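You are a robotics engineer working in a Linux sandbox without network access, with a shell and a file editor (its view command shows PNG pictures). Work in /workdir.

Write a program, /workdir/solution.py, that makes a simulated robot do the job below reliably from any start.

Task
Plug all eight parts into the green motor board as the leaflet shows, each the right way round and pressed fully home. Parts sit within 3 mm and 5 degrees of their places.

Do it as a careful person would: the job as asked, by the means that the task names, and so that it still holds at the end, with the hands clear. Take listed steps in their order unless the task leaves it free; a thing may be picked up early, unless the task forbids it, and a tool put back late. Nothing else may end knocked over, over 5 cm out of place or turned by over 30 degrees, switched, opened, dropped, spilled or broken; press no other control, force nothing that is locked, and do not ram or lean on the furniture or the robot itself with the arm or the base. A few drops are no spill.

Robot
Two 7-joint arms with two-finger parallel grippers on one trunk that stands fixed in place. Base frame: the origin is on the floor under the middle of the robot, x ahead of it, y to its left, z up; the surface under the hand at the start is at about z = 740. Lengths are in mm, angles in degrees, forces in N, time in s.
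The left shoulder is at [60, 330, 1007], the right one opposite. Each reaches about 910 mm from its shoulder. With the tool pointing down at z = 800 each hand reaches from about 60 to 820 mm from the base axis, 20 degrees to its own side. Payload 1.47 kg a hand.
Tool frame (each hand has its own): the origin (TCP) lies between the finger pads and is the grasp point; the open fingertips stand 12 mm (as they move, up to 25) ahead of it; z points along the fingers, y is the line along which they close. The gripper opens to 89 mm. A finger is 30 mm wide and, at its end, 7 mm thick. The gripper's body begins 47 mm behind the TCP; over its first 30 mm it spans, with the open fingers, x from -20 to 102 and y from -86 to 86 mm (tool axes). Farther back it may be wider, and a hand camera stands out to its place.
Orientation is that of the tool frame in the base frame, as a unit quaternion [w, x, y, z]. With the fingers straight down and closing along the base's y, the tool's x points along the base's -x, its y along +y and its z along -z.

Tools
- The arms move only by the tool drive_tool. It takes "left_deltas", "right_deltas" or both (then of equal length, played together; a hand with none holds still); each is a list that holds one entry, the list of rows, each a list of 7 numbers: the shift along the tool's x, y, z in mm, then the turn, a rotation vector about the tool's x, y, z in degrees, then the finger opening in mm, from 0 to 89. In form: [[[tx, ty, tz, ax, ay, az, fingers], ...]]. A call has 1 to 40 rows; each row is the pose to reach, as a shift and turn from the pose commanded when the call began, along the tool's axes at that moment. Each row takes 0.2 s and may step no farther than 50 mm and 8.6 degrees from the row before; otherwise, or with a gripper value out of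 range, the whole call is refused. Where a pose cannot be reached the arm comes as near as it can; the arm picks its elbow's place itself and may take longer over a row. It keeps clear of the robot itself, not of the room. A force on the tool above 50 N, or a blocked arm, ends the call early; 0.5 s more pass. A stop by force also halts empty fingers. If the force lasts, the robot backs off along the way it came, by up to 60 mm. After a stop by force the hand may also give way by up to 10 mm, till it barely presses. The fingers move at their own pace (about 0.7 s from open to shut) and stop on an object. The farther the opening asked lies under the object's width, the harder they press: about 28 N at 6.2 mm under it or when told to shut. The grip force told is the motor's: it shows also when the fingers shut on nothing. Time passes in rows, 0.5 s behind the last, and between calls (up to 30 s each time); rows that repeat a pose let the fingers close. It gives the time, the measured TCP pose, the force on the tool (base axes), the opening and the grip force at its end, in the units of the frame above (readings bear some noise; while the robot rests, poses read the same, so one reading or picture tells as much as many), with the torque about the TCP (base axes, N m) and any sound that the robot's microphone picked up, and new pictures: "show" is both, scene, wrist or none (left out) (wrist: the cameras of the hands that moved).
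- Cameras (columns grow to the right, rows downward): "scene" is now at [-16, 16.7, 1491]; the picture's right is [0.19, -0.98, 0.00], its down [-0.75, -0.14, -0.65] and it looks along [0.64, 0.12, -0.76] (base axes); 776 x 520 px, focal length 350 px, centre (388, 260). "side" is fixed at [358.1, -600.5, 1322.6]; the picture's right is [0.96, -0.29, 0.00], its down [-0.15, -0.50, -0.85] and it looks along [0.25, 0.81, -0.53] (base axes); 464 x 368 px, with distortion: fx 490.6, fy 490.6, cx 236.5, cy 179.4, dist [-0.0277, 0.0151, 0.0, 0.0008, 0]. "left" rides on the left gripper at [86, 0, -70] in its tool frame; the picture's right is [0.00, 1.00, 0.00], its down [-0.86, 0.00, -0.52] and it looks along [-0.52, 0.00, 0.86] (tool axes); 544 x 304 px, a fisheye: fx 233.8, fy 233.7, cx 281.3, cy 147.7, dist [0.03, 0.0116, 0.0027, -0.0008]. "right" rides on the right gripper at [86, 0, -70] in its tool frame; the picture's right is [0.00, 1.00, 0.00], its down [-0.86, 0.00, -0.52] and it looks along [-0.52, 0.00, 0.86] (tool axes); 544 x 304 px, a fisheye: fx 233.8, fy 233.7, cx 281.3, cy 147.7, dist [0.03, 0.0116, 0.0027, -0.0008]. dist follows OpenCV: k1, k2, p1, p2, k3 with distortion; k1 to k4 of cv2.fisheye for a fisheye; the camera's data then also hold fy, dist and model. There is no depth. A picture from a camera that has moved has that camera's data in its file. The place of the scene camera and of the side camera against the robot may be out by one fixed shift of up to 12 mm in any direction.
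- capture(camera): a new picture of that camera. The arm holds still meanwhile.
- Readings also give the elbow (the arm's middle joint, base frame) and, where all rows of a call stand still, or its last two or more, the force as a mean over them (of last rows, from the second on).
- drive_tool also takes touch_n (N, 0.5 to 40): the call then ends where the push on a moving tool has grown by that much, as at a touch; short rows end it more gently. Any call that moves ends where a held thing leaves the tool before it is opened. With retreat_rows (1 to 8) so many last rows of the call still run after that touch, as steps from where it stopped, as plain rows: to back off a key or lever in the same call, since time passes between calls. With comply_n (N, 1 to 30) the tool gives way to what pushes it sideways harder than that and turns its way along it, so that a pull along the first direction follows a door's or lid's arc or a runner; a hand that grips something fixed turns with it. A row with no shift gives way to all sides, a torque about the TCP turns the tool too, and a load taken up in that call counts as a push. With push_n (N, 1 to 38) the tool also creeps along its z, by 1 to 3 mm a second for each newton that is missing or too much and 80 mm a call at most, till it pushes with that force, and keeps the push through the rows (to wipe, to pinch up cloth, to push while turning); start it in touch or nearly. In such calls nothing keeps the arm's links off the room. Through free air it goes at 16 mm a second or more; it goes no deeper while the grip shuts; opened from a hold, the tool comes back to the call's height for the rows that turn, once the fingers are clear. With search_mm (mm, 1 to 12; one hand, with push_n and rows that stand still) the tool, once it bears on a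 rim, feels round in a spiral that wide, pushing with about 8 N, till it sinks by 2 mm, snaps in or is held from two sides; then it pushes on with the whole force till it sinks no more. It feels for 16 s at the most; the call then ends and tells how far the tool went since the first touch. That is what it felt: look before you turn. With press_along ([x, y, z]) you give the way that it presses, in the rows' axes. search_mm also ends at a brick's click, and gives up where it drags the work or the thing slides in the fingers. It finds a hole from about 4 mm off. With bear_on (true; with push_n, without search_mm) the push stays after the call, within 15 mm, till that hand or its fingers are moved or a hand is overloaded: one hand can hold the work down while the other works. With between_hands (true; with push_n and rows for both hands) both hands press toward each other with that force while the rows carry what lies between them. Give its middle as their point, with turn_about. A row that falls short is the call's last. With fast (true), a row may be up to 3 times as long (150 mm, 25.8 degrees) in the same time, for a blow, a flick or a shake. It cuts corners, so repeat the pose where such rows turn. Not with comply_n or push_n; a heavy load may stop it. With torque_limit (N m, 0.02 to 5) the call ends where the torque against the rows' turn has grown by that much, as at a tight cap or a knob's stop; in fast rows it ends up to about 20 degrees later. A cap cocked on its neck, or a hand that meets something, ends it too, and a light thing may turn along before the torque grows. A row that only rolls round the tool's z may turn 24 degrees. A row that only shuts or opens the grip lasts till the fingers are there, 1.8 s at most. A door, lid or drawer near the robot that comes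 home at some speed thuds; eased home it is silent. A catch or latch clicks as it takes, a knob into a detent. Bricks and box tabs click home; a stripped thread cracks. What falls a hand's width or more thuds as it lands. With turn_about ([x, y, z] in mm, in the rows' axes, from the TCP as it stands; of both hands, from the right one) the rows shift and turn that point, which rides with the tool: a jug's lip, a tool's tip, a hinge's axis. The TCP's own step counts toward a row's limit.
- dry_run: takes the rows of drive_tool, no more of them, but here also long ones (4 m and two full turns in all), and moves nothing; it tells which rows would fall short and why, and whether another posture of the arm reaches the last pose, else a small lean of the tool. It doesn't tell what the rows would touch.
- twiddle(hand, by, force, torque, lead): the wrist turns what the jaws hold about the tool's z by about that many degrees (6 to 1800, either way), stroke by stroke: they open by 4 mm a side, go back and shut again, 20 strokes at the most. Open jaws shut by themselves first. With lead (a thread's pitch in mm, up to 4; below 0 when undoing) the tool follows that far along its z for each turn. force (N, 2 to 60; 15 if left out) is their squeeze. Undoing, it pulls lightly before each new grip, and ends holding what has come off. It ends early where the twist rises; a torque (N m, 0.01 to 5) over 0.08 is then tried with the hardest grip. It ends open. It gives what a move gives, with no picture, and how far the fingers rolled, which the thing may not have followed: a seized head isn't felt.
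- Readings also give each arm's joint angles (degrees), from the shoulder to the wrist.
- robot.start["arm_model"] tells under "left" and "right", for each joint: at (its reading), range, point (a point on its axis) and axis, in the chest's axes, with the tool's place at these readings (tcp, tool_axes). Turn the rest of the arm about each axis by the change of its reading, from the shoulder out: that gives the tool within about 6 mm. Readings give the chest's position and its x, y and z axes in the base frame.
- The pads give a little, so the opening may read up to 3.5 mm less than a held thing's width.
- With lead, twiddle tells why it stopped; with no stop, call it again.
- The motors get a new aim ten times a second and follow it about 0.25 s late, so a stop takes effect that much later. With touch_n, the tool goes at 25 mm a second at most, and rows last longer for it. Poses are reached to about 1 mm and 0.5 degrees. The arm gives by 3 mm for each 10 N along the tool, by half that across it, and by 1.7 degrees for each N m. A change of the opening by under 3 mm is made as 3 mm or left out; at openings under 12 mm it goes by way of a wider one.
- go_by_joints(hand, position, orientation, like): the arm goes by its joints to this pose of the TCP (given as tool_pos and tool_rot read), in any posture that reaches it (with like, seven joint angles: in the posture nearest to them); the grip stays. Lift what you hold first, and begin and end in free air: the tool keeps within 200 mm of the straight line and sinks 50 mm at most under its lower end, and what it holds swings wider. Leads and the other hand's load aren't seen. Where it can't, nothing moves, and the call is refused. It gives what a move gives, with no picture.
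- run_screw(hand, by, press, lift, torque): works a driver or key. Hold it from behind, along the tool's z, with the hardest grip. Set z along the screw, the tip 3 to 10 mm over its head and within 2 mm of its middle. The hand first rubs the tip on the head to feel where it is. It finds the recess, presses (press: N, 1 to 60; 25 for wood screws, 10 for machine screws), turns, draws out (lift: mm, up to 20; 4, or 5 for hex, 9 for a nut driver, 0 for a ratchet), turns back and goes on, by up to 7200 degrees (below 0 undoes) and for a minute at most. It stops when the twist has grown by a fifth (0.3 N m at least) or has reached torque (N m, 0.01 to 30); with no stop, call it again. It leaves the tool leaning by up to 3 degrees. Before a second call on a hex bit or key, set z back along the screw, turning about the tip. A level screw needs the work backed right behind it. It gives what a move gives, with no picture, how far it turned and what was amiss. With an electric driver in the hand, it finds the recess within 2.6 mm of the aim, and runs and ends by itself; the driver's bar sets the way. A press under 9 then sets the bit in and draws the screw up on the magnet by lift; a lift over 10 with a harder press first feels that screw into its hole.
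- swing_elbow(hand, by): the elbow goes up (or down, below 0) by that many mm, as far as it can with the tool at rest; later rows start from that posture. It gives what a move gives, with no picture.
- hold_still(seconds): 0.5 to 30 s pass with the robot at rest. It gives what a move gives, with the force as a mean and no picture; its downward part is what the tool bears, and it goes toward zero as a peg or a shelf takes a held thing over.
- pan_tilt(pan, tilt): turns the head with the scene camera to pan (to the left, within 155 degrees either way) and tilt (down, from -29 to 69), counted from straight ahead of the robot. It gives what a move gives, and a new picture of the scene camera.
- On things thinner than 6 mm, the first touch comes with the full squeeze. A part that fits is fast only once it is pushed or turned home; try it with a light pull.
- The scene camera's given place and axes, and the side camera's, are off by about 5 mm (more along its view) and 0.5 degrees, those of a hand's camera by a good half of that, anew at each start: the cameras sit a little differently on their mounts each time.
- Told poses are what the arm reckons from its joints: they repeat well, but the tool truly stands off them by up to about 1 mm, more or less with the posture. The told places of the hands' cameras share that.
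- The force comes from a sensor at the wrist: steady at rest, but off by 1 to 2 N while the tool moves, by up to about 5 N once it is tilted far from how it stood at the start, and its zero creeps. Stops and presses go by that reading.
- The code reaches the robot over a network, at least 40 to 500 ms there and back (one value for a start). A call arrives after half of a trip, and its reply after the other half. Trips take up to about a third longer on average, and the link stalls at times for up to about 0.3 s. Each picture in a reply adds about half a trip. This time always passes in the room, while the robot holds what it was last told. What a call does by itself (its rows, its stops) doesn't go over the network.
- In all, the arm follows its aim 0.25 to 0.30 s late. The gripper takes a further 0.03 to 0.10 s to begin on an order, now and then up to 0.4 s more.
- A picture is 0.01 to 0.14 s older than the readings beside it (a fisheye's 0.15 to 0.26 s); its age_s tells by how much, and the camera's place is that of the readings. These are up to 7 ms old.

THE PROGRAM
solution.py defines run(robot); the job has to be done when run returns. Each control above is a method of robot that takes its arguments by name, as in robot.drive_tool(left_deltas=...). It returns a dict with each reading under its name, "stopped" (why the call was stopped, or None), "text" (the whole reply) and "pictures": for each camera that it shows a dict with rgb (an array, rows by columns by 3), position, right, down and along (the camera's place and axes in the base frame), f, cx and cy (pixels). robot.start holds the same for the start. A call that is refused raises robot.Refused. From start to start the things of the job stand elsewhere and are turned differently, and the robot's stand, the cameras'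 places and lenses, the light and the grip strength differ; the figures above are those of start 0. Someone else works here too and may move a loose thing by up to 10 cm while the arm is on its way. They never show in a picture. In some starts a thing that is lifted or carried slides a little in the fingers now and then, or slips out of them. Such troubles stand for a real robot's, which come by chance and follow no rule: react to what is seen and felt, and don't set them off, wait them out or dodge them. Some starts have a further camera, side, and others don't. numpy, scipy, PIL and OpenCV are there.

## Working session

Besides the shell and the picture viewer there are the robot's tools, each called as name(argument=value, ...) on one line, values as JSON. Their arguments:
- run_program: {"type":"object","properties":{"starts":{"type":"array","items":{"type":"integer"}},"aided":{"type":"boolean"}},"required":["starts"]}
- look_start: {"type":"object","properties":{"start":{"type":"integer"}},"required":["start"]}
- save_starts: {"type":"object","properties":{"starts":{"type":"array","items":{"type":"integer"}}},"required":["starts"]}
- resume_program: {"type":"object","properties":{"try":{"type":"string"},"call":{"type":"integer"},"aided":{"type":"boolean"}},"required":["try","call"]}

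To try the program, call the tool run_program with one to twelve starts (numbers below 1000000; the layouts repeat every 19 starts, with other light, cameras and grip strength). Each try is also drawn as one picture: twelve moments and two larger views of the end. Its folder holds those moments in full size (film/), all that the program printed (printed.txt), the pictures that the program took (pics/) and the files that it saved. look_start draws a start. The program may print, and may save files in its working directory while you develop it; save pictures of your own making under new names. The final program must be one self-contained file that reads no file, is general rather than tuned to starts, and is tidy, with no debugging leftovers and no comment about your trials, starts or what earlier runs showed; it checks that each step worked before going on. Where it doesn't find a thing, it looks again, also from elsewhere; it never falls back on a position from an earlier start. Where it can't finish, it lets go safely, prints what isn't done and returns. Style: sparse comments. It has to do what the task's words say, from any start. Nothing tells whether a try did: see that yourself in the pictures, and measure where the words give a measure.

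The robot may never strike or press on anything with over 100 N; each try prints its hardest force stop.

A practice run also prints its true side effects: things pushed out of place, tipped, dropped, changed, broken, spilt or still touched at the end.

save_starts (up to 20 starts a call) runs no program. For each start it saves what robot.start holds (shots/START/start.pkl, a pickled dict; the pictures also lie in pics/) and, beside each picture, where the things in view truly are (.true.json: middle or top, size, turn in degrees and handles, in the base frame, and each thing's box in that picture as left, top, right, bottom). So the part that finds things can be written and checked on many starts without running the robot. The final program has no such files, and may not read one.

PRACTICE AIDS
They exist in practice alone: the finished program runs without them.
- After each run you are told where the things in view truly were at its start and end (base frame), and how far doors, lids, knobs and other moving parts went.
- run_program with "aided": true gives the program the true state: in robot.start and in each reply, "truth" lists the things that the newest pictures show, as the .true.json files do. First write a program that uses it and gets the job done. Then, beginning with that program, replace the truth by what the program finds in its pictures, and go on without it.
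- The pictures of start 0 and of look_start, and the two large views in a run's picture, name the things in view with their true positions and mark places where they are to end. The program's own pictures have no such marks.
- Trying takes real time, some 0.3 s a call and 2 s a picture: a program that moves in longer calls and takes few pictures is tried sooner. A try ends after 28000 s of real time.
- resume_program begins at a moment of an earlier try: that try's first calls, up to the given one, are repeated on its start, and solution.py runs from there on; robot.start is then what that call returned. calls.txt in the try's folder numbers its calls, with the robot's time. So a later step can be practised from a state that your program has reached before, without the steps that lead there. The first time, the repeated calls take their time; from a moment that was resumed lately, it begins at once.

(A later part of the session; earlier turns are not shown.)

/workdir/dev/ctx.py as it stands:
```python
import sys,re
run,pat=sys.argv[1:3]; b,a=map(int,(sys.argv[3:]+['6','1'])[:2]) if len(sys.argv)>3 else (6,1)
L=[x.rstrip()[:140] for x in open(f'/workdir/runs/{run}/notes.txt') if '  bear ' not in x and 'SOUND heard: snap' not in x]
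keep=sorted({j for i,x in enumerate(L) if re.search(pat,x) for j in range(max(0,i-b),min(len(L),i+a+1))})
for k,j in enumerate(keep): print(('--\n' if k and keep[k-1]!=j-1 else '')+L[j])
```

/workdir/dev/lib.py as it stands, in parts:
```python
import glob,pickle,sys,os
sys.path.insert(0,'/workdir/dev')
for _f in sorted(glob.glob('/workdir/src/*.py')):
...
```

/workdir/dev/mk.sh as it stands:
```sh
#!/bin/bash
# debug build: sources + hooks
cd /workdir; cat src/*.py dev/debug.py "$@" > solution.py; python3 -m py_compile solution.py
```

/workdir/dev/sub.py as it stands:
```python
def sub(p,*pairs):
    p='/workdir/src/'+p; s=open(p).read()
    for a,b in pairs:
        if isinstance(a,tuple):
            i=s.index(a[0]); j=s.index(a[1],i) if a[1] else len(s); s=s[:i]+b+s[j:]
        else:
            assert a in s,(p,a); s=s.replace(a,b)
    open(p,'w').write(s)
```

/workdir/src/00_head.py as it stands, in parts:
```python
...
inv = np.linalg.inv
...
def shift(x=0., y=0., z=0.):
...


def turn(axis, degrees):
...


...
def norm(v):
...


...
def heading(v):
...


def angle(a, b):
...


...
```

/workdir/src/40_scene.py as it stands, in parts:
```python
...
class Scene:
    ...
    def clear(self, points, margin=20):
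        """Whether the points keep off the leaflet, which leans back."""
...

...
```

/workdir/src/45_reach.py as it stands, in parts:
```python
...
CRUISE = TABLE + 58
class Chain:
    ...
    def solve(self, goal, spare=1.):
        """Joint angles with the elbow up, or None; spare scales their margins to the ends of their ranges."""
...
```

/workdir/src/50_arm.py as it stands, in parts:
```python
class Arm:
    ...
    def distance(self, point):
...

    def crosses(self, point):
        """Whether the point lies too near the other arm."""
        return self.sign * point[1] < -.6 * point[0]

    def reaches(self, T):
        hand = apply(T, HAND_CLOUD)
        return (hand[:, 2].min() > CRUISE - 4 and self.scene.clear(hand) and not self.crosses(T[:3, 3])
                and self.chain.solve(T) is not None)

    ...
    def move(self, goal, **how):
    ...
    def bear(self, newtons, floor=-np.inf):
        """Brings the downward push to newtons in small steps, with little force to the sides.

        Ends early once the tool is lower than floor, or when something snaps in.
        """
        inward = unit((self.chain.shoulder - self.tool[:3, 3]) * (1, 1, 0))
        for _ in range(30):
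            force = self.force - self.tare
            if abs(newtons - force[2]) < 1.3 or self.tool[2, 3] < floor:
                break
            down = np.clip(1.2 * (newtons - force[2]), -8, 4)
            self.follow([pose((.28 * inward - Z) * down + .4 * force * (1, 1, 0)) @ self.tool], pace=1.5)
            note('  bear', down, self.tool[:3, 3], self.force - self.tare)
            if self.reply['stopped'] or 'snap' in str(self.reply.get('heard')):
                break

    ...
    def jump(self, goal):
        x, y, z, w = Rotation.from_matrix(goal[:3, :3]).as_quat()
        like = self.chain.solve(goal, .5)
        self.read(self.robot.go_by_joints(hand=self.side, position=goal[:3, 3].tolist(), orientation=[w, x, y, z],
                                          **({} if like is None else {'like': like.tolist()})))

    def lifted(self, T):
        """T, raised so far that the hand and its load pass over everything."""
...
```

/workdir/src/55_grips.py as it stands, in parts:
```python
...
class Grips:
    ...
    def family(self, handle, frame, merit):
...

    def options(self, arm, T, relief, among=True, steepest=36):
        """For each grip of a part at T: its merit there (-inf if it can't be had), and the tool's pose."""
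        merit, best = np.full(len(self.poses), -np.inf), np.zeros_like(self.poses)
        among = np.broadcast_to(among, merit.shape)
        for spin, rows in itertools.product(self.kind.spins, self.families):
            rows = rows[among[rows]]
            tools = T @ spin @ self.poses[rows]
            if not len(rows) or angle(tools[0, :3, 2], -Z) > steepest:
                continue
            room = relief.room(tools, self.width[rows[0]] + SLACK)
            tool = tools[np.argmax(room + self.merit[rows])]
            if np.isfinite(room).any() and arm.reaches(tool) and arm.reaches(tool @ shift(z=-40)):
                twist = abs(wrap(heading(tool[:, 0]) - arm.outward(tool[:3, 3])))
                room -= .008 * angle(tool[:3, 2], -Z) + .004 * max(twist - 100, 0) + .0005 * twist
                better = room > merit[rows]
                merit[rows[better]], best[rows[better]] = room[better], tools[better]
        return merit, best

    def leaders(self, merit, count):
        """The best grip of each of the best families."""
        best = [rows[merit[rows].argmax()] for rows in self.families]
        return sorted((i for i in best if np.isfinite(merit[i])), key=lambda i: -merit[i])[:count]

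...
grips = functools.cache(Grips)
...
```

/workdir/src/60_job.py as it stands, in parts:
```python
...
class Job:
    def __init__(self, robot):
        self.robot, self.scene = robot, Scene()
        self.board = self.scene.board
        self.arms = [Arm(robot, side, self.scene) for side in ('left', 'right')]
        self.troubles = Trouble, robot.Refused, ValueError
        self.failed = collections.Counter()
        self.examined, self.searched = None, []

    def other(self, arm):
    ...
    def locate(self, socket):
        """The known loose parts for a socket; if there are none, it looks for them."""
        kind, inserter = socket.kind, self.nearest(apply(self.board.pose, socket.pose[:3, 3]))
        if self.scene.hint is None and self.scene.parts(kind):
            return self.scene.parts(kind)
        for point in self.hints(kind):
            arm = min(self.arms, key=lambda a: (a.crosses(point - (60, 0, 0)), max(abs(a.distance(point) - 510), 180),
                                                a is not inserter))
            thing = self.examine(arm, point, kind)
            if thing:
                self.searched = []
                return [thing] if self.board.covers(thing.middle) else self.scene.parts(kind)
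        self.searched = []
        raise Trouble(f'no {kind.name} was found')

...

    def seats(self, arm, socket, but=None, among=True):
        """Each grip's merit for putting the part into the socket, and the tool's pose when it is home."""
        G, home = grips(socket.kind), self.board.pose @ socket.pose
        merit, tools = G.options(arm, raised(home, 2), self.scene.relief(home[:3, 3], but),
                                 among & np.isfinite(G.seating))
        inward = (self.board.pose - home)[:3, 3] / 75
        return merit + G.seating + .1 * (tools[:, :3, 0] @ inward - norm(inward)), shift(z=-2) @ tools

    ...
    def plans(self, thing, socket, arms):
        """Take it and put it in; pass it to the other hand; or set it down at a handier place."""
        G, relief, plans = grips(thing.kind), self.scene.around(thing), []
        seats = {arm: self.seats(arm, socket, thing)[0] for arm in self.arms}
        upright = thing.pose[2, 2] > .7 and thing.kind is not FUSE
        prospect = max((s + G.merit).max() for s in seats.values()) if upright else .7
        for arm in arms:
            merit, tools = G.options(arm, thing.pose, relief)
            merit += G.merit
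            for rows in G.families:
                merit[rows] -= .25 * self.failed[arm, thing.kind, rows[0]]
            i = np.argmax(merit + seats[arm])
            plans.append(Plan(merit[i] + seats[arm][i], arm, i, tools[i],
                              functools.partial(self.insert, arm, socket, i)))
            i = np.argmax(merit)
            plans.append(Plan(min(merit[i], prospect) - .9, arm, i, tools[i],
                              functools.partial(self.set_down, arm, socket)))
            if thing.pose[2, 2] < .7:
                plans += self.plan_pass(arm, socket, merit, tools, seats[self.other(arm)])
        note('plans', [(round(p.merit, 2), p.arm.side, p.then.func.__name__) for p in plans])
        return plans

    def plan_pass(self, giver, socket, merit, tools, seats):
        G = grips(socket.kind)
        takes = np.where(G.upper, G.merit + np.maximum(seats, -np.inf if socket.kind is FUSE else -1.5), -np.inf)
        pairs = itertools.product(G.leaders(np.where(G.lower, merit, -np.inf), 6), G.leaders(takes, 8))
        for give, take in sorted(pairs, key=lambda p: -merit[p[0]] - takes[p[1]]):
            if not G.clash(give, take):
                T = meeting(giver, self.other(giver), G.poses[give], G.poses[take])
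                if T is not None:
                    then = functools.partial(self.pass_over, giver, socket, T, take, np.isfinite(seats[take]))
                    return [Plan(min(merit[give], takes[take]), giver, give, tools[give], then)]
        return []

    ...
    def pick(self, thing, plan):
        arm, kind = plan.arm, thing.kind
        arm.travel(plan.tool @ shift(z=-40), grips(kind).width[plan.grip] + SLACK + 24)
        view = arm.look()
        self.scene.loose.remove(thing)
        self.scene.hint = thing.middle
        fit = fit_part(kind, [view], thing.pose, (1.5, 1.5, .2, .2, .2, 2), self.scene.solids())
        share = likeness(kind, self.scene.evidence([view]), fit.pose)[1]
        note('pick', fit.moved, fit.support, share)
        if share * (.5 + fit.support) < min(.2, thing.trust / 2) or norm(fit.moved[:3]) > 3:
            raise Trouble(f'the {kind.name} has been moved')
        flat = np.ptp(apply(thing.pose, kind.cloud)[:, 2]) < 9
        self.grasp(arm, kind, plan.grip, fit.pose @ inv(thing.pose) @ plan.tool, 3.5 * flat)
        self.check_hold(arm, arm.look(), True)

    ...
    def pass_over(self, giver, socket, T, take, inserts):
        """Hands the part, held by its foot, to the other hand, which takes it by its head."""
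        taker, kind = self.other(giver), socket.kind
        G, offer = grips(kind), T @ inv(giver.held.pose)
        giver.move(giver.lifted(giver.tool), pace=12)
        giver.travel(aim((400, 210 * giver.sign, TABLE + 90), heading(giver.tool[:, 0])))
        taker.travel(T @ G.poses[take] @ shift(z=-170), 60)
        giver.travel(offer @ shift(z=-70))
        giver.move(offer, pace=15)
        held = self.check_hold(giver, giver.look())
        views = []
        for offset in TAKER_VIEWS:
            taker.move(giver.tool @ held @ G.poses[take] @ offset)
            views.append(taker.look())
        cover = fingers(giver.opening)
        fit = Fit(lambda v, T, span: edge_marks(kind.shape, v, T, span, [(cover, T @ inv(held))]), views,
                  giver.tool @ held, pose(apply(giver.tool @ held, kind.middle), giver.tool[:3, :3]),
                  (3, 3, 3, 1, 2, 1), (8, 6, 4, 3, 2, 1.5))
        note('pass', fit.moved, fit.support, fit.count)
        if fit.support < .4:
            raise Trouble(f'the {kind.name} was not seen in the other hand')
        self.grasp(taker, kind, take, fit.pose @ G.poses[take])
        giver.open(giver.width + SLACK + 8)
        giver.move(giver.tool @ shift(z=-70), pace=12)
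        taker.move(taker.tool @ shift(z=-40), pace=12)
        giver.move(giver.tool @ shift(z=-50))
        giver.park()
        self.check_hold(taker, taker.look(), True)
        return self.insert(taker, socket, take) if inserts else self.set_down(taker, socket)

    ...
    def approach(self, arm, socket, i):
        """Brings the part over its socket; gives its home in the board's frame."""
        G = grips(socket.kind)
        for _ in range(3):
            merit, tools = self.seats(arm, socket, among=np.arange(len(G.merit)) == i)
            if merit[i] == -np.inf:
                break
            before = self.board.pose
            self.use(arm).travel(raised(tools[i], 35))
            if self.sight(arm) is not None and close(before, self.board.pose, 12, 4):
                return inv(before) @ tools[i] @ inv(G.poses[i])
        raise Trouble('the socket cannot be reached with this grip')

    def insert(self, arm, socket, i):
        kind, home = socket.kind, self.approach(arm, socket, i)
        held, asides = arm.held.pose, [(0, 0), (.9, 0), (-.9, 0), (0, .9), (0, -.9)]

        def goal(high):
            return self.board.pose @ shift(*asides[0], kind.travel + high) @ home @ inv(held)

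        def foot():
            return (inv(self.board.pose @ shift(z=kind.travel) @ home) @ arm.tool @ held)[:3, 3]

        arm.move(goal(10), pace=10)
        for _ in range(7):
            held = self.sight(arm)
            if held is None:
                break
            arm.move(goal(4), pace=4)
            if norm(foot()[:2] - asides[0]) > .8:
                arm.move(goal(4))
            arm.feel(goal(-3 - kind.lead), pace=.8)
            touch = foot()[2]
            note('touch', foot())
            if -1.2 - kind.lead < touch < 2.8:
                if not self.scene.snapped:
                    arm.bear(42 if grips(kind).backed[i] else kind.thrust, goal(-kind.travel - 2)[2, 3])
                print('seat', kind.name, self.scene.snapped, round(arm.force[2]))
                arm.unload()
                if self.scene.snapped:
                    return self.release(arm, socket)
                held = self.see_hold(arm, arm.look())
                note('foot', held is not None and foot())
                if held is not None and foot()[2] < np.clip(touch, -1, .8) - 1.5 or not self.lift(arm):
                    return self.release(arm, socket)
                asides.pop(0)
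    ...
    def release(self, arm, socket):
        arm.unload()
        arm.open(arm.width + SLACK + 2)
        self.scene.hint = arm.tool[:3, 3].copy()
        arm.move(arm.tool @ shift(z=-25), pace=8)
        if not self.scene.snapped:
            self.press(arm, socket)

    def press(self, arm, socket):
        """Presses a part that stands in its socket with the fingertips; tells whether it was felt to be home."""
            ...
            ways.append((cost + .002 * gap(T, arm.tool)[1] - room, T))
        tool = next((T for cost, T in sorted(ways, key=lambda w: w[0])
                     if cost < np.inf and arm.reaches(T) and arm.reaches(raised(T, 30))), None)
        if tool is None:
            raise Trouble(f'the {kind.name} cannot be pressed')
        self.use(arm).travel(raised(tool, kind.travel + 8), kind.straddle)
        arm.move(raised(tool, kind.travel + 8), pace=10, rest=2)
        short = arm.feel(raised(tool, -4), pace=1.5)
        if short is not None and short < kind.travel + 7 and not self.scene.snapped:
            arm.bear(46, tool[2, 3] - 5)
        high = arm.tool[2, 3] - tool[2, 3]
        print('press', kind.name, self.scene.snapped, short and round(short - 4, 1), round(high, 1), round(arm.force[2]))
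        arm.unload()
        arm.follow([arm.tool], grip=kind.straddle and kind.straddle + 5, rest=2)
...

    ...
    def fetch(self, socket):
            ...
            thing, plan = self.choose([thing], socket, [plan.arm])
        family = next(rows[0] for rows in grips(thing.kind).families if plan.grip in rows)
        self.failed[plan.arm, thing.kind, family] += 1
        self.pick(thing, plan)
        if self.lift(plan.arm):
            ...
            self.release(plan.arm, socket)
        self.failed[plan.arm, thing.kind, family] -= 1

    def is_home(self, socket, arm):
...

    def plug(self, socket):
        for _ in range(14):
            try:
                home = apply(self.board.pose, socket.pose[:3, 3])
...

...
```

```bash
cd /workdir; cat > /tmp/e.py <<'E'
import sys; sys.path.insert(0,'/workdir/dev')
from sub import sub
sub('50_arm.py',
 ("def reaches(self, T):","def reaches(self, T, spare=1.):"),
 ("and self.chain.solve(T) is not None)","and self.chain.solve(T, spare) is not None)"),
 ("hand[:, 2].min() > CRUISE - 4 and self.scene.clear(hand) and not self.crosses(T[:3, 3])\n                and",
  "hand[:, 2].min() > CRUISE - 12 + 8 * spare and self.scene.clear(hand, 20 * spare)\n                and not self.crosses(T[:3, 3] - (30 * spare - 30, 0, 0)) and"),
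 ("self.chain.solve(goal, .5)","self.chain.solve(goal, .4)"),
 (('''        """Brings the downward push''','''        inward ='''),'''        """Brings the downward push to newtons in small steps, with little force to the sides, or sinks to floor."""\n'''),
 ("abs(newtons - force[2]) < 1.3","abs(newtons - force[2]) < 1.5"),
 ("np.clip(1.2 * (newtons - force[2]), -8, 4)","np.clip(.7 * (newtons - force[2]), -8, 4)"),
 ("if self.reply['stopped'] or 'snap' in str(self.reply.get('heard')):","if self.reply['stopped']:"))
sub('55_grips.py',
 ("among=True, steepest=36):","among=True, spare=1.):"),
 ("angle(tools[0, :3, 2], -Z) > steepest","angle(tools[0, :3, 2], -Z) > 36"),
 ("arm.reaches(tool) and arm.reaches(tool @ shift(z=-40)):","arm.reaches(tool, spare) and arm.reaches(tool @ shift(z=-40), spare):"),
 ("                better =","                room -= .002 * max(arm.distance(tool[:3, 3]) - 670, 0)\n                better ="),
 ("    def leaders(self,",'''    def kin(self, i):
        """Which grips are of grip i's family."""
        return np.isin(np.arange(len(self.poses)), next(rows for rows in self.families if i in rows))

    def leaders(self,'''))
sub('60_job.py',
 ("        self.failed = collections.Counter()\n","        self.tried = collections.defaultdict(float)\n"),
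 ("but=None, among=True):","but=None, among=True, spare=1.):"),
 ("among & np.isfinite(G.seating))","among & np.isfinite(G.seating), spare)"),
 ("among=np.arange(len(G.merit)) == i)","among=np.arange(len(G.merit)) == i, spare=.6)"),
 ('''            merit += G.merit
            for rows in G.families:
                merit[rows] -= .25 * self.failed[arm, thing.kind, rows[0]]
''','''            merit += G.merit - self.tried[arm]
'''),
 ("-1.5), -np.inf)\n","-1.5), -np.inf)\n        takes -= self.tried[self.other(giver)]\n"),
 ('''        family = next(rows[0] for rows in grips(thing.kind).families if plan.grip in rows)
        self.failed[plan.arm, thing.kind, family] += 1
''',''),
 ("        self.failed[plan.arm, thing.kind, family] -= 1\n",""),
 ("        arm, kind = plan.arm, thing.kind\n","        arm, kind = plan.arm, thing.kind\n        self.tried[arm] += .25 * grips(kind).kin(plan.grip)\n"),
 ("        giver.move(giver.lifted(giver.tool), pace=12)\n","        self.tried[taker] += .25 * G.kin(take)\n        giver.move(giver.lifted(giver.tool), pace=12)\n"),
 ("    def plug(self, socket):\n","    def plug(self, socket):\n        self.tried.clear()\n"),
 ("        held, asides = arm.held.pose, [(0, 0), (.9, 0), (-.9, 0), (0, .9), (0, -.9)]\n",
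  "        held, across = arm.held.pose, turn(Z, heading((inv(self.board.pose) @ arm.tool)[:, 0]))[:2, :2]\n        asides = [across @ a for a in ((0, 0), (1.2, 0), (-1.2, 0), (0, .9), (0, -.9))]\n"),
 ('''            if norm(foot()[:2] - asides[0]) > .8:
                arm.move(goal(4))
''','''            for miss in (.5, .7):
                if norm(foot()[:2] - asides[0]) > miss:
                    arm.move(goal(4))
'''),
 ('''        if not self.scene.snapped:
            self.press(arm, socket)
''','''        self.press(arm, socket)
'''),
 ("short < kind.travel + 7 and not self.scene.snapped:","short < kind.travel + 7:"),
 ("arm.bear(46, tool[2, 3] - 5)","arm.bear(38 if self.scene.snapped else 46, tool[2, 3] - 5)"))
E
python3 /tmp/e.py; sed -i 's/for miss in (.5, .7):/for most in (.5, .7):/; s/asides\[0\]) > miss:/asides[0]) > most:/' src/60_job.py; dev/mk.sh; grep -h '>>> press' runs/02[12]*/notes.txt | awk '{print $5,$(NF-3),$(NF-2),$(NF-1),$NF}' | sort | awk '{printf "%s; ", $0}'; echo; grep -h 'misfit' runs/022*/notes.txt | sed 's/.*misfit //' | sort | awk '{k=$1; sub(/.*\[/,""); a[k]=a[k]" "$3} END{for(k in a) print k,a[k]}'
```

```text
motor True 4.30 -0.60 26; motor True 4.60 0.10 28; processor False 4.40 3.30 46; processor True 2.70 -1.40 25; processor True 3.10 -0.90 27; processor True 3.10 -1.10 26; processor True 3.30 -0.70 23; processor True 3.40 -1.50 19; processor True 3.60 -0.40 25; processor True 3.70 -0.20 26; processor True 4.40 -0.30 2; relay True 3.00 -0.00 27; relay True 3.10 0.30 26; relay True 3.60 0.70 2; relay True 3.80 0.20 30; relay True 3.80 0.60 26; relay True 3.90 0.10 28; relay True 4.00 1.00 25; relay True 4.10 0.00 30; relay True 4.50 0.20 33; speed True 1.10 -0.30 22; speed True 1.20 -0.30 29; speed True 1.30 -0.20 25; speed True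 1.50 -0.10 33; speed True 1.50 -0.30 23; speed True 1.50 0.20 28; speed True 1.60 0.10 26; speed True 1.70 0.20 25; speed True 1.90 -0.30 21; speed True 1.90 0.40 26; terminal True 3.10 -0.00 23; 
processor  1.2 -0.4 -0.4 0.1 0.5 0.4 -0.5 -0.1 -0.2 1.5
terminal  0.4 -0.1 0.5 0.4 0.1 0.2 0.5 0.1 0. 0.4
relay  0.5 1. 0.6 0.5 0.6 0.5 0.4 0.6 1.4 0.4 1.
speed  0.7 0.3 0.8 0.6 0.6 0.9 1.3 0.9 1.1 0.9
motor  -0.6 0.3 0.2 -0. 0.5 0.3 0.1 0.1 0.2 0.2 0. 1. -0. 0.3 -0.3 0.3 0.5 0.6 0.2 0.2 0.3 0.4 0.4 0.2 0.6 0.2 0.9 0.3 0.3 0.8
fuse  -0.2 0.3 -0.2 -0.1 -0.2 0.5 0.3 -0.2 0.4 0.2
```

```bash
cd /workdir; cat > /tmp/e.py <<'E'
import sys; sys.path.insert(0,'/workdir/dev')
from sub import sub
sub('50_arm.py',
 ("def crosses(self, point):","def crosses(self, point, spare):"),
 ("< -.6 * point[0]","< (.2 * spare - .8) * point[0]"),
 ("self.crosses(T[:3, 3] - (30 * spare - 30, 0, 0))","self.crosses(T[:3, 3], spare)"))
sub('60_job.py',
 ("a.crosses(point - (60, 0, 0))","a.crosses(point, 1.6)"),
 ('''                if not self.scene.snapped:
                    arm.bear(42''','''                arm.bear(42'''))
E
python3 /tmp/e.py; dev/mk.sh
```

```text
(no output)
```

run_program(starts=[21,22,23,24,25,26,28,29,30,51,53,55], aided=true)

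```text
start 21: the program ran to its end; ended at 1218 s after 567 calls; force stops 0; side effects: none; picture: runs/026_start21/film.png
truly, at the start (base frame, mm): motor board middle [587.0, 228.0, 759.0], turned -132.0 degrees; processor module middle [549.0, 17.0, 762.0], turned -93.0 degrees; motor driver middle [656.0, 24.0, 763.0], turned -93.0 degrees; motor driver middle [639.0, -44.0, 763.0], turned -7.0 degrees; motor driver middle [650.0, -85.0, 763.0], turned -93.0 degrees; relay middle [603.0, 27.0, 767.0], turned -93.0 degrees; fuse middle [586.0, -51.0, 754.0], turned -91.0 degrees; terminal plug middle [597.0, -83.0, 762.0], turned -93.0 degrees; speed knob middle [545.0, -67.0, 760.0], turned -93.0 degrees; module board middle [595.0, -28.0, 749.0], turned -93.0 degrees
truly, at the end (base frame, mm): motor board middle [587.0, 228.0, 759.0], turned -132.0 degrees; processor module middle [601.0, 279.0, 770.0], turned -132.0 degrees; motor driver middle [617.0, 223.0, 771.0], turned -132.0 degrees; motor driver middle [645.0, 254.0, 771.0], turned -132.0 degrees; motor driver middle [588.0, 192.0, 771.0], turned -132.0 degrees; relay middle [541.0, 213.0, 775.0], turned -133.0 degrees; fuse middle [520.0, 190.0, 770.0], turned -133.0 degrees; terminal plug middle [561.0, 163.0, 771.0], turned 47.0 degrees; speed knob middle [565.0, 240.0, 775.0], turned -22.0 degrees
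Trying again: the motor driver has been moved.
seat relay False 26
seat speed knob False 16
All eight parts are home.
filled 8 calls 567 pics 110 cpu 215

start 22: the program ran to its end; ended at 1236 s after 545 calls; force stops 1, the hardest at 50 N; side effects: none; picture: runs/026_start22/film.png
truly, at the start (base frame, mm): motor board middle [637.0, 213.0, 759.0], turned -36.0 degrees; processor module middle [597.0, -37.0, 762.0], turned -90.0 degrees; motor driver middle [703.0, -25.0, 763.0], turned -90.0 degrees; motor driver middle [703.0, -80.0, 763.0], turned -90.0 degrees; motor driver middle [703.0, -135.0, 763.0], turned -90.0 degrees; relay middle [650.0, -25.0, 767.0], turned -90.0 degrees; fuse middle [650.0, -80.0, 762.0], turned -90.0 degrees; terminal plug middle [650.0, -135.0, 762.0], turned -90.0 degrees; speed knob middle [597.0, -122.0, 760.0], turned -90.0 degrees; module board middle [645.0, -80.0, 749.0], turned -90.0 degrees
truly, at the end (base frame, mm): motor board middle [637.0, 213.0, 759.0], turned -36.0 degrees; processor module middle [585.0, 222.0, 770.0], turned -36.0 degrees; motor driver middle [673.0, 218.0, 771.0], turned -36.0 degrees; motor driver middle [639.0, 243.0, 771.0], turned -36.0 degrees; motor driver middle [605.0, 268.0, 771.0], turned -36.0 degrees; relay middle [656.0, 169.0, 775.0], turned -36.0 degrees; fuse middle [681.0, 151.0, 770.0], turned -36.0 degrees; terminal plug middle [705.0, 194.0, 771.0], turned -36.0 degrees; speed knob middle [628.0, 190.0, 775.0], turned -69.0 degrees
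seat relay False 26
seat speed knob False 17
All eight parts are home.
filled 8 calls 545 pics 100 cpu 144

start 23: the program ran to its end; ended at 1335 s after 578 calls; force stops 1, the hardest at 50 N; side effects: none; picture: runs/026_start23/film.png
truly, at the start (base frame, mm): motor board middle [635.0, 103.0, 759.0], turned -131.0 degrees; processor module middle [547.0, -87.0, 762.0], turned -90.0 degrees; motor driver middle [643.0, -73.0, 763.0], turned -177.0 degrees; motor driver middle [653.0, -130.0, 763.0], turned -90.0 degrees; motor driver middle [639.0, -189.0, 763.0], turned 167.0 degrees; relay middle [600.0, -75.0, 767.0], turned -90.0 degrees; fuse middle [621.0, -136.0, 754.0], turned -93.0 degrees; terminal plug middle [600.0, -185.0, 762.0], turned -90.0 degrees; speed knob middle [547.0, -172.0, 760.0], turned -90.0 degrees; module board middle [595.0, -130.0, 749.0], turned -90.0 degrees
truly, at the end (base frame, mm): motor board middle [635.0, 103.0, 759.0], turned -131.0 degrees; processor module middle [648.0, 154.0, 770.0], turned -131.0 degrees; motor driver middle [692.0, 130.0, 771.0], turned -131.0 degrees; motor driver middle [664.0, 98.0, 771.0], turned -131.0 degrees; motor driver middle [637.0, 67.0, 771.0], turned -131.0 degrees; relay middle [589.0, 87.0, 775.0], turned -131.0 degrees; fuse middle [569.0, 64.0, 770.0], turned -131.0 degrees; terminal plug middle [610.0, 37.0, 771.0], turned -131.0 degrees; speed knob middle [613.0, 114.0, 775.0], turned -19.0 degrees
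seat relay False 25
Trying again: there is no grip for the fuse.
seat speed knob False 18
All eight parts are home.
filled 8 calls 578 pics 105 cpu 152

start 24: the program ran to its end; ended at 1104 s after 565 calls; force stops 0; side effects: none; picture: runs/026_start24/film.png
truly, at the start (base frame, mm): motor board middle [677.0, 104.0, 759.0], turned -145.0 degrees; processor module middle [609.0, -77.0, 762.0], turned -73.0 degrees; motor driver middle [703.0, -75.0, 763.0], turned -90.0 degrees; motor driver middle [703.0, -130.0, 763.0], turned -90.0 degrees; motor driver middle [703.0, -185.0, 763.0], turned -90.0 degrees; relay middle [650.0, -75.0, 767.0], turned -90.0 degrees; fuse middle [632.0, -150.0, 754.0], turned -119.0 degrees; terminal plug middle [650.0, -185.0, 762.0], turned -90.0 degrees; speed knob middle [605.0, -182.0, 760.0], turned 88.0 degrees; module board middle [645.0, -130.0, 749.0], turned -90.0 degrees
truly, at the end (base frame, mm): motor board middle [602.0, 120.0, 759.0], turned -133.0 degrees; processor module middle [616.0, 171.0, 770.0], turned -133.0 degrees; motor driver middle [603.0, 84.0, 771.0], turned -133.0 degrees; motor driver middle [631.0, 115.0, 771.0], turned -133.0 degrees; motor driver middle [660.0, 146.0, 771.0], turned -133.0 degrees; relay middle [556.0, 106.0, 775.0], turned -133.0 degrees; fuse middle [535.0, 83.0, 770.0], turned -133.0 degrees; terminal plug middle [576.0, 55.0, 771.0], turned -132.0 degrees; speed knob middle [580.0, 132.0, 775.0], turned 117.0 degrees
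Looking for the board again.
seat speed knob False 17
All eight parts are home.
filled 8 calls 565 pics 106 cpu 155

start 25: the program ran to its end; ended at 1049 s after 547 calls; force stops 0; side effects: none; picture: runs/026_start25/film.png
truly, at the start (base frame, mm): motor board middle [561.0, 269.0, 759.0], turned 75.0 degrees; processor module middle [535.0, 5.0, 762.0], turned -87.0 degrees; motor driver middle [641.0, 23.0, 763.0], turned -87.0 degrees; motor driver middle [643.0, -32.0, 763.0], turned -87.0 degrees; motor driver middle [646.0, -87.0, 763.0], turned -87.0 degrees; relay middle [603.0, -33.0, 767.0], turned -100.0 degrees; fuse middle [569.0, 9.0, 754.0], turned 3.0 degrees; terminal plug middle [593.0, -89.0, 762.0], turned -87.0 degrees; speed knob middle [560.0, -61.0, 760.0], turned -175.0 degrees; module board middle [585.0, -35.0, 749.0], turned -87.0 degrees
truly, at the end (base frame, mm): motor board middle [602.0, 195.0, 759.0], turned 75.0 degrees; processor module middle [613.0, 144.0, 770.0], turned 75.0 degrees; motor driver middle [585.0, 226.0, 771.0], turned 75.0 degrees; motor driver middle [574.0, 186.0, 771.0], turned 75.0 degrees; motor driver middle [563.0, 145.0, 771.0], turned 75.0 degrees; relay middle [636.0, 229.0, 775.0], turned -105.0 degrees; fuse middle [644.0, 259.0, 770.0], turned -105.0 degrees; terminal plug middle [595.0, 265.0, 771.0], turned -105.0 degrees; speed knob middle [627.0, 194.0, 775.0], turned -74.0 degrees
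Looking for the board again.
seat terminal plug False 24
seat speed knob False 17
All eight parts are home.
filled 8 calls 547 pics 100 cpu 132

start 26: the program ran to its end; ended at 974 s after 515 calls; force stops 1, the hardest at 72 N; side effects: none; picture: runs/026_start26/film.png
truly, at the start (base frame, mm): motor board middle [537.0, 288.0, 759.0], turned -141.0 degrees; processor module middle [547.0, 63.0, 762.0], turned -90.0 degrees; motor driver middle [653.0, 75.0, 763.0], turned -90.0 degrees; motor driver middle [653.0, 20.0, 763.0], turned -90.0 degrees; motor driver middle [653.0, -35.0, 763.0], turned -90.0 degrees; relay middle [601.0, 63.0, 761.0], turned -135.0 degrees; fuse middle [638.0, 39.0, 754.0], turned -92.0 degrees; terminal plug middle [600.0, -35.0, 762.0], turned -90.0 degrees; speed knob middle [555.0, -38.0, 760.0], turned 51.0 degrees; module board middle [595.0, 20.0, 749.0], turned -90.0 degrees; controller leaflet middle [858.0, 329.0, 873.0], turned -88.0 degrees
truly, at the end (base frame, mm): motor board middle [537.0, 288.0, 759.0], turned -141.0 degrees; processor module middle [558.0, 336.0, 770.0], turned -141.0 degrees; motor driver middle [598.0, 306.0, 771.0], turned -141.0 degrees; motor driver middle [565.0, 279.0, 771.0], turned -141.0 degrees; motor driver middle [533.0, 253.0, 771.0], turned -141.0 degrees; relay middle [489.0, 280.0, 775.0], turned 39.0 degrees; fuse middle [465.0, 261.0, 770.0], turned 39.0 degrees; terminal plug middle [502.0, 227.0, 771.0], turned 40.0 degrees; speed knob middle [517.0, 303.0, 775.0], turned 116.0 degrees
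seat relay False 26
All eight parts are home.
filled 8 calls 515 pics 99 cpu 128

start 28: the program ran to its end; ended at 1061 s after 563 calls; force stops 0; side effects: none; picture: runs/026_start28/film.png
truly, at the start (base frame, mm): motor board middle [536.0, 130.0, 759.0], turned 22.0 degrees; processor module middle [547.0, -37.0, 762.0], turned -90.0 degrees; motor driver middle [653.0, -25.0, 763.0], turned -90.0 degrees; motor driver middle [653.0, -80.0, 763.0], turned -90.0 degrees; motor driver middle [552.0, -88.0, 763.0], turned -86.0 degrees; relay middle [600.0, -25.0, 767.0], turned -90.0 degrees; fuse middle [600.0, -80.0, 762.0], turned -90.0 degrees; terminal plug middle [600.0, -135.0, 762.0], turned -90.0 degrees; speed knob middle [547.0, -122.0, 760.0], turned -90.0 degrees; module board middle [595.0, -80.0, 749.0], turned -90.0 degrees; controller leaflet middle [841.0, 135.0, 873.0], turned -92.0 degrees
truly, at the end (base frame, mm): motor board middle [537.0, 130.0, 759.0], turned 22.0 degrees; processor module middle [502.0, 90.0, 770.0], turned 22.0 degrees; motor driver middle [551.0, 163.0, 771.0], turned 22.0 degrees; motor driver middle [512.0, 147.0, 771.0], turned 22.0 degrees; motor driver middle [473.0, 132.0, 771.0], turned 22.0 degrees; relay middle [584.0, 123.0, 775.0], turned 22.0 degrees; fuse middle [613.0, 135.0, 770.0], turned 21.0 degrees; terminal plug middle [588.0, 178.0, 771.0], turned -159.0 degrees; speed knob middle [551.0, 110.0, 775.0], turned -65.0 degrees
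seat motor driver False 41
seat motor driver False 42
All eight parts are home.
filled 8 calls 563 pics 92 cpu 126

start 29: the program ran to its end; ended at 1522 s after 749 calls; force stops 1, the hardest at 50 N; side effects: none; picture: runs/026_start29/film.png
truly, at the start (base frame, mm): motor board middle [722.0, 234.0, 759.0], turned 15.0 degrees; processor module middle [647.0, 13.0, 762.0], turned -90.0 degrees; motor driver middle [645.0, -80.0, 763.0], turned -63.0 degrees; motor driver middle [753.0, -30.0, 763.0], turned -90.0 degrees; motor driver middle [753.0, -85.0, 763.0], turned -90.0 degrees; relay middle [700.0, 25.0, 767.0], turned -90.0 degrees; fuse middle [718.0, -49.0, 754.0], turned -68.0 degrees; terminal plug middle [700.0, -85.0, 762.0], turned -90.0 degrees; speed knob middle [657.0, -35.0, 760.0], turned 173.0 degrees; module board middle [695.0, -30.0, 749.0], turned -90.0 degrees
truly, at the end (base frame, mm): motor board middle [722.0, 234.0, 759.0], turned 15.0 degrees; processor module middle [683.0, 198.0, 770.0], turned 15.0 degrees; motor driver middle [740.0, 264.0, 771.0], turned 15.0 degrees; motor driver middle [700.0, 254.0, 771.0], turned 15.0 degrees; motor driver middle [659.0, 243.0, 771.0], turned 15.0 degrees; relay middle [768.0, 221.0, 775.0], turned 15.0 degrees; fuse middle [798.0, 229.0, 770.0], turned -166.0 degrees; terminal plug middle [779.0, 275.0, 771.0], turned -165.0 degrees; speed knob middle [733.0, 212.0, 775.0], turned -153.0 degrees
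seat processor module False 26
Trying again: the motor driver has been moved.
Trying again: the motor driver slipped out.
seat motor driver False 25
Trying again: the relay is no longer where it was.
Trying again: the relay slipped out.
seat relay False 25
seat speed knob False 17
All eight parts are home.
filled 8 calls 749 pics 162 cpu 215

start 30: the program ran to its end; ended at 1903 s after 914 calls; force stops 0; side effects: none; picture: runs/026_start30/film.png
truly, at the start (base frame, mm): motor board middle [654.0, 178.0, 759.0], turned -114.0 degrees; processor module middle [647.0, -87.0, 762.0], turned -90.0 degrees; motor driver middle [753.0, -75.0, 763.0], turned -90.0 degrees; motor driver middle [753.0, -130.0, 763.0], turned -90.0 degrees; motor driver middle [753.0, -185.0, 763.0], turned -90.0 degrees; relay middle [711.0, -84.0, 761.0], turned 104.0 degrees; fuse middle [700.0, -130.0, 762.0], turned -90.0 degrees; terminal plug middle [700.0, -185.0, 762.0], turned -90.0 degrees; speed knob middle [663.0, -136.0, 760.0], turned 83.0 degrees; module board middle [695.0, -130.0, 749.0], turned -90.0 degrees
truly, at the end (base frame, mm): motor board middle [654.0, 180.0, 759.0], turned -114.0 degrees; processor module middle [651.0, 232.0, 770.0], turned -114.0 degrees; motor driver middle [665.0, 146.0, 771.0], turned -114.0 degrees; motor driver middle [683.0, 184.0, 771.0], turned -114.0 degrees; motor driver middle [700.0, 222.0, 771.0], turned -114.0 degrees; relay middle [614.0, 151.0, 775.0], turned 65.0 degrees; fuse middle [601.0, 123.0, 770.0], turned -115.0 degrees; terminal plug middle [649.0, 109.0, 771.0], turned -115.0 degrees; speed knob middle [629.0, 184.0, 775.0], turned 175.0 degrees
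seat processor module False 26
Trying again: the motor driver slipped out.
seat motor driver False 25
press motor driver False 3.4 2.4 3
press motor driver False 2.2 1.3 45
press motor driver False 2.2 1.9 4
press motor driver False 3.7 2.1 3
press motor driver False 2.3 1.6 47
press motor driver False 2.3 2.2 4
press motor driver False 4.2 2.7 2
All eight parts are home.
filled 8 calls 914 pics 169 cpu 213

start 51: the program ran to its end; ended at 1068 s after 551 calls; force stops 0; side effects: none; picture: runs/026_start51/film.png
truly, at the start (base frame, mm): motor board middle [603.0, 148.0, 759.0], turned -19.0 degrees; processor module middle [549.0, -25.0, 762.0], turned 41.0 degrees; motor driver middle [653.0, -27.0, 763.0], turned -95.0 degrees; motor driver middle [648.0, -82.0, 763.0], turned -95.0 degrees; motor driver middle [643.0, -137.0, 763.0], turned -95.0 degrees; relay middle [600.0, -23.0, 767.0], turned -95.0 degrees; fuse middle [567.0, -75.0, 754.0], turned 19.0 degrees; terminal plug middle [590.0, -132.0, 762.0], turned -95.0 degrees; speed knob middle [539.0, -115.0, 760.0], turned -95.0 degrees; module board middle [590.0, -77.0, 749.0], turned -95.0 degrees; controller leaflet middle [874.0, 187.0, 873.0], turned -86.0 degrees
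truly, at the end (base frame, mm): motor board middle [603.0, 148.0, 759.0], turned -19.0 degrees; processor module middle [551.0, 141.0, 770.0], turned -19.0 degrees; motor driver middle [596.0, 177.0, 771.0], turned -19.0 degrees; motor driver middle [557.0, 191.0, 771.0], turned -19.0 degrees; motor driver middle [636.0, 163.0, 771.0], turned -19.0 degrees; relay middle [635.0, 112.0, 775.0], turned -19.0 degrees; fuse middle [664.0, 101.0, 770.0], turned -20.0 degrees; terminal plug middle [674.0, 150.0, 771.0], turned -20.0 degrees; speed knob middle [601.0, 123.0, 775.0], turned -70.0 degrees
seat relay False 24
seat speed knob False 17
All eight parts are home.
filled 8 calls 551 pics 103 cpu 152

start 53: the program ran to its end; ended at 1079 s after 538 calls; force stops 0; side effects: none; picture: runs/026_start53/film.png
truly, at the start (base frame, mm): motor board middle [554.0, 210.0, 759.0], turned 101.0 degrees; processor module middle [537.0, -40.0, 762.0], turned -87.0 degrees; motor driver middle [643.0, -22.0, 763.0], turned -87.0 degrees; motor driver middle [645.0, -77.0, 763.0], turned -87.0 degrees; motor driver middle [648.0, -132.0, 763.0], turned -87.0 degrees; relay middle [604.0, -20.0, 761.0], turned 86.0 degrees; fuse middle [593.0, -79.0, 762.0], turned -87.0 degrees; terminal plug middle [572.0, -115.0, 759.0], turned -173.0 degrees; speed knob middle [542.0, -124.0, 760.0], turned -87.0 degrees; module board middle [588.0, -80.0, 749.0], turned -87.0 degrees
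truly, at the end (base frame, mm): motor board middle [554.0, 210.0, 759.0], turned 102.0 degrees; processor module middle [587.0, 170.0, 770.0], turned 102.0 degrees; motor driver middle [533.0, 189.0, 771.0], turned 102.0 degrees; motor driver middle [541.0, 148.0, 771.0], turned 102.0 degrees; motor driver middle [524.0, 230.0, 771.0], turned 102.0 degrees; relay middle [569.0, 256.0, 775.0], turned 102.0 degrees; fuse middle [563.0, 286.0, 770.0], turned -78.0 degrees; terminal plug middle [516.0, 270.0, 771.0], turned 102.0 degrees; speed knob middle [576.0, 221.0, 775.0], turned -93.0 degrees
seat speed knob False 18
All eight parts are home.
filled 8 calls 538 pics 102 cpu 138

start 55: the program ran to its end; ended at 1065 s after 572 calls; force stops 0; side effects: none; picture: runs/026_start55/film.png
truly, at the start (base frame, mm): motor board middle [543.0, 213.0, 759.0], turned -15.0 degrees; processor module middle [547.0, -37.0, 762.0], turned -90.0 degrees; motor driver middle [653.0, -25.0, 763.0], turned -90.0 degrees; motor driver middle [653.0, -80.0, 763.0], turned -90.0 degrees; motor driver middle [653.0, -135.0, 763.0], turned -90.0 degrees; relay middle [600.0, -25.0, 767.0], turned -90.0 degrees; fuse middle [600.0, -80.0, 762.0], turned -90.0 degrees; terminal plug middle [600.0, -135.0, 762.0], turned -90.0 degrees; speed knob middle [542.0, -107.0, 760.0], turned 17.0 degrees; controller leaflet middle [872.0, 172.0, 873.0], turned -88.0 degrees; module board middle [595.0, -80.0, 749.0], turned -90.0 degrees
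truly, at the end (base frame, mm): motor board middle [544.0, 213.0, 759.0], turned -15.0 degrees; processor module middle [492.0, 202.0, 770.0], turned -15.0 degrees; motor driver middle [575.0, 230.0, 771.0], turned -15.0 degrees; motor driver middle [535.0, 241.0, 771.0], turned -15.0 degrees; motor driver middle [494.0, 252.0, 771.0], turned -15.0 degrees; relay middle [578.0, 179.0, 775.0], turned -15.0 degrees; fuse middle [608.0, 170.0, 770.0], turned -16.0 degrees; terminal plug middle [614.0, 220.0, 771.0], turned -15.0 degrees; speed knob middle [543.0, 188.0, 775.0], turned 41.0 degrees
Trying again: the motor driver slipped out.
seat relay False 26
seat speed knob False 18
All eight parts are home.
filled 8 calls 572 pics 110 cpu 156
```

```bash
cd /workdir; for r in 26 22 23 29; do grep -B4 -A3 'STOP' runs/026_start$r/notes.txt | grep -v 'held thing' | cut -c1-170 | grep -B4 -A2 STOP; echo ==; done; python3 dev/ctx.py 026_start30 'press motor driver False' 5 1 | grep -v true-in | head -70
```

```text
312  61   bear 4.00 [489.1 279.6 817.6] [-2.3 -0.2  9.8]
313  61   bear 4.00 [489.  278.8 817.3] [-3.   0.4 18.2]
314  61   bear 4.00 [488.4 278.7 817.4] [-3.1 -0.5 26.9]
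315  61   bear 4.00 [488.1 278.7 816.9] [-2.6  0.3 32.4]
316  61 STOP stopped in row 3 (left hand): the force on the tool passed its limit at 72 N (the readings are from after the stop); the commanded pose is now the measured o
316  61 SOUND heard: snap
316  61   bear 4.00 [488.6 279.8 814.5] [0.1 0.  0. ]
==
357  66   bear 4.00 [656.  167.5 818.2] [-1.2  1.1 16.7]
358  66   bear 4.00 [656.  167.7 818.5] [-1.7  1.3 21.8]
359  66   bear 4.00 [655.5 167.8 818.3] [-0.6  1.  25.9]
360  66   bear 4.00 [654.9 167.8 817.8] [ 0.1  0.4 29.7]
361  66 STOP stopped in row 3 (left hand): the force on the tool passed its limit at 50 N (the readings are from after the stop); the commanded pose is now the measured o
361  66 SOUND heard: snap
361  66   bear 4.00 [654.6 167.9 815.4] [-1.3  0.3  2.2]
==
358  65   bear 4.00 [588.3  87.8 818.8] [-0.7 -1.3 13.9]
359  65   bear 4.00 [588.4  87.3 818.7] [-1.1 -0.3 18.1]
360  65   bear 4.00 [588.   87.4 818.4] [-1.4 -1.2 22.4]
361  65   bear 4.00 [587.5  87.2 818.3] [-0.5  0.5 25.7]
362  65 STOP stopped in row 3 (right hand): the force on the tool passed its limit at 50 N (the readings are from after the stop); the commanded pose is now the measured 
362  65 SOUND heard: snap
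362  65   bear 4.00 [587.4  86.7 814.9] [ 0.3 -0.5  0.3]
==
315  69   bear 4.00 [699.  252.2 806.9] [-1.8  0.4 29. ]
316  69   bear 4.00 [698.9 252.3 806.8] [-1.4  0.5 33.6]
317  69   bear 4.00 [698.7 252.4 806.8] [ 0.5 -0.1 37.8]
318  69   bear 4.00 [698.6 252.4 806.8] [-1.   0.1 43. ]
319  69 STOP stopped in row 2 (left hand): the arm was blocked; the commanded pose is now the measured one
319  69   bear 2.10 [698.7 252.8 807.3] [0.4 0.3 1. ]
319  69 >>> press motor driver True 3.50 0.40 1
--
368  83   bear 4.00 [739.7 263.5 795.5] [ 0.1 -0.1 28. ]
369  83   bear 4.00 [739.7 263.5 795.5] [-1.5  0.2 33. ]
370  83   bear 4.00 [739.5 263.5 795.3] [ 0.4  0.  37.1]
371  83   bear 3.43 [739.4 263.4 795.1] [-0.4  0.4 40.4]
372  83 STOP stopped in row 1 (left hand): the arm was blocked; the commanded pose is now the measured one
372  83   bear 1.12 [739.5 263.5 795. ] [-4.1 -0.2  4.1]
372  83 >>> seat motor driver True 4
--
506 114   bear 4.00 [759.4 221.8 817.7] [-1.7  1.  14.1]
507 114   bear 4.00 [758.9 222.2 817.6] [ 0.6  0.3 15.4]
508 114   bear 4.00 [758.8 222.1 817.5] [-2.5  0.4 21.1]
509 114   bear 4.00 [758.2 222.2 817. ] [-1.2  0.5 24.6]
510 114 STOP stopped in row 3 (left hand): the force on the tool passed its limit at 50 N (the readings are from after the stop); the commanded pose is now the measured o
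510 114 SOUND heard: snap
510 114   bear 4.00 [757.9 222.2 814.4] [-0.4  0.1  0.9]
--
619 137   bear 4.00 [799.3 245.  803.8] [ 0.5  0.2 17.9]
620 137   bear 4.00 [799.8 245.2 803.7] [-1.6  0.7 22.1]
621 137   bear 4.00 [799.6 245.2 803.6] [-0.2  0.  25.6]
622 137   bear 4.00 [799.3 245.2 803.5] [ 0.6  0.5 29.2]
623 137 STOP stopped in row 3 (left hand): the arm was blocked; the commanded pose is now the measured one
623 137   bear 4.00 [800.  245.5 804.2] [-1.5  0.2  3.2]
623 137 >>> press fuse True 0.30 -0.70 4
--
681 148   bear 4.00 [770.4 273.3 805. ] [-1.1  0.4 21.2]
682 148   bear 4.00 [770.1 273.3 805. ] [ 1.3 -0.3 24.8]
683 148   bear 4.00 [770.1 273.3 804.9] [-2.3  0.  29.9]
684 148   bear 4.00 [769.9 273.3 804.9] [-0.4  0.3 31.9]
685 148 STOP stopped in row 3 (left hand): the arm was blocked; the commanded pose is now the measured one
685 148   bear 4.00 [770.1 273.4 805.2] [-2.8  0.3  4.9]
685 148 >>> press terminal plug True 0.20 0.00 5
--
737 159 SOUND heard: snap
737 159   bear 4.00 [731.9 212.2 807.1] [-0.6  0.2 29.1]
738 159   bear 4.00 [731.8 212.2 807.1] [-1.1 -0.2 33.8]
739 159   bear 4.00 [731.6 212.3 807.1] [ 0.5  0.  36.5]
740 159 STOP stopped in row 3 (left hand): the arm was blocked; the commanded pose is now the measured one
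740 159   bear 4.00 [732.2 212.4 807.9] [-1.5  0.3  2.9]
740 159 >>> press speed knob True 2.30 1.30 3
==
292  66 >>> seat motor driver False 25
296  67 hold [ 3.4 -0.2] 0.50 69 free [-1.2 -0.1 -0.  -0.   7.3 -0.2] 0.64 12.70
296  67 foot [ 0.3 -3.8 -2.8]
311  67 STOP stopped in row 3 (left hand): the arm was blocked (hand on something outside); the commanded pose is now the measured one
311  67 >>> press motor driver False 3.40 2.40 3
319  70 misfit motor driver [-0.3 -0.5  1.7  3.9  0.6  0.4] 0.24
332  70 >>> press motor driver False 2.20 1.30 45
346  73 misfit motor driver [-0.3 -0.1  2.9  2.5 -0.5  1. ] 0.26
359  73 STOP stopped in row 3 (left hand): the arm was blocked; the commanded pose is now the measured one
359  73 >>> press motor driver False 2.20 1.90 4
368  76 misfit motor driver [-0.4 -0.4  1.3  2.2  0.8  0.3] 0.26
--
380  80 grasp 12.90 13.60 None [-0.2 -0.3 -0.2 -0.3  0.1 -0.2]
381  81 hold [-0.2  0.1] 0.80 108 free [ 0.1  0.3  0.  -2.4  2.1  0.1] 0.80 13.60
382  81 lift [-1.8 -0.3 -8.7]
401  81 STOP stopped in row 3 (left hand): the arm was blocked (hand on something outside); the commanded pose is now the measured one
401  81 >>> press motor driver False 3.70 2.10 3
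410  84 misfit motor driver [-0.1 -1.3  7.  -2.5 -1.9  0.8] 0.26
423  84 >>> press motor driver False 2.30 1.60 47
438  87 misfit motor driver [ 0.1 -1.4  6.  -2.8 -2.9  1.2] 0.33
451  87 STOP stopped in row 3 (left hand): the arm was blocked; the commanded pose is now the measured one
451  87 >>> press motor driver False 2.30 2.20 4
460  90 misfit motor driver [-0.2 -0.3  3.   4.1  1.   0.3] 0.29
--
471  94 grasp 12.90 13.30 None [ 0.8 -0.5 -0.   0.1  0.   0.1]
472  95 hold [-0.2 -0.3] 0.70 92 free [-0.1  0.5  0.  -5.1  1.1 -0.2] 0.84 13.30
473  95 lift [-0.7  0.6 -9.2]
493  95 STOP stopped in row 3 (left hand): the arm was blocked; the commanded pose is now the measured one
493  95 >>> press motor driver False 4.20 2.70 2
501  98 misfit motor driver [ 0.3 -0.2  3.3  2.1 -3.6 -1.4] 0.19
```

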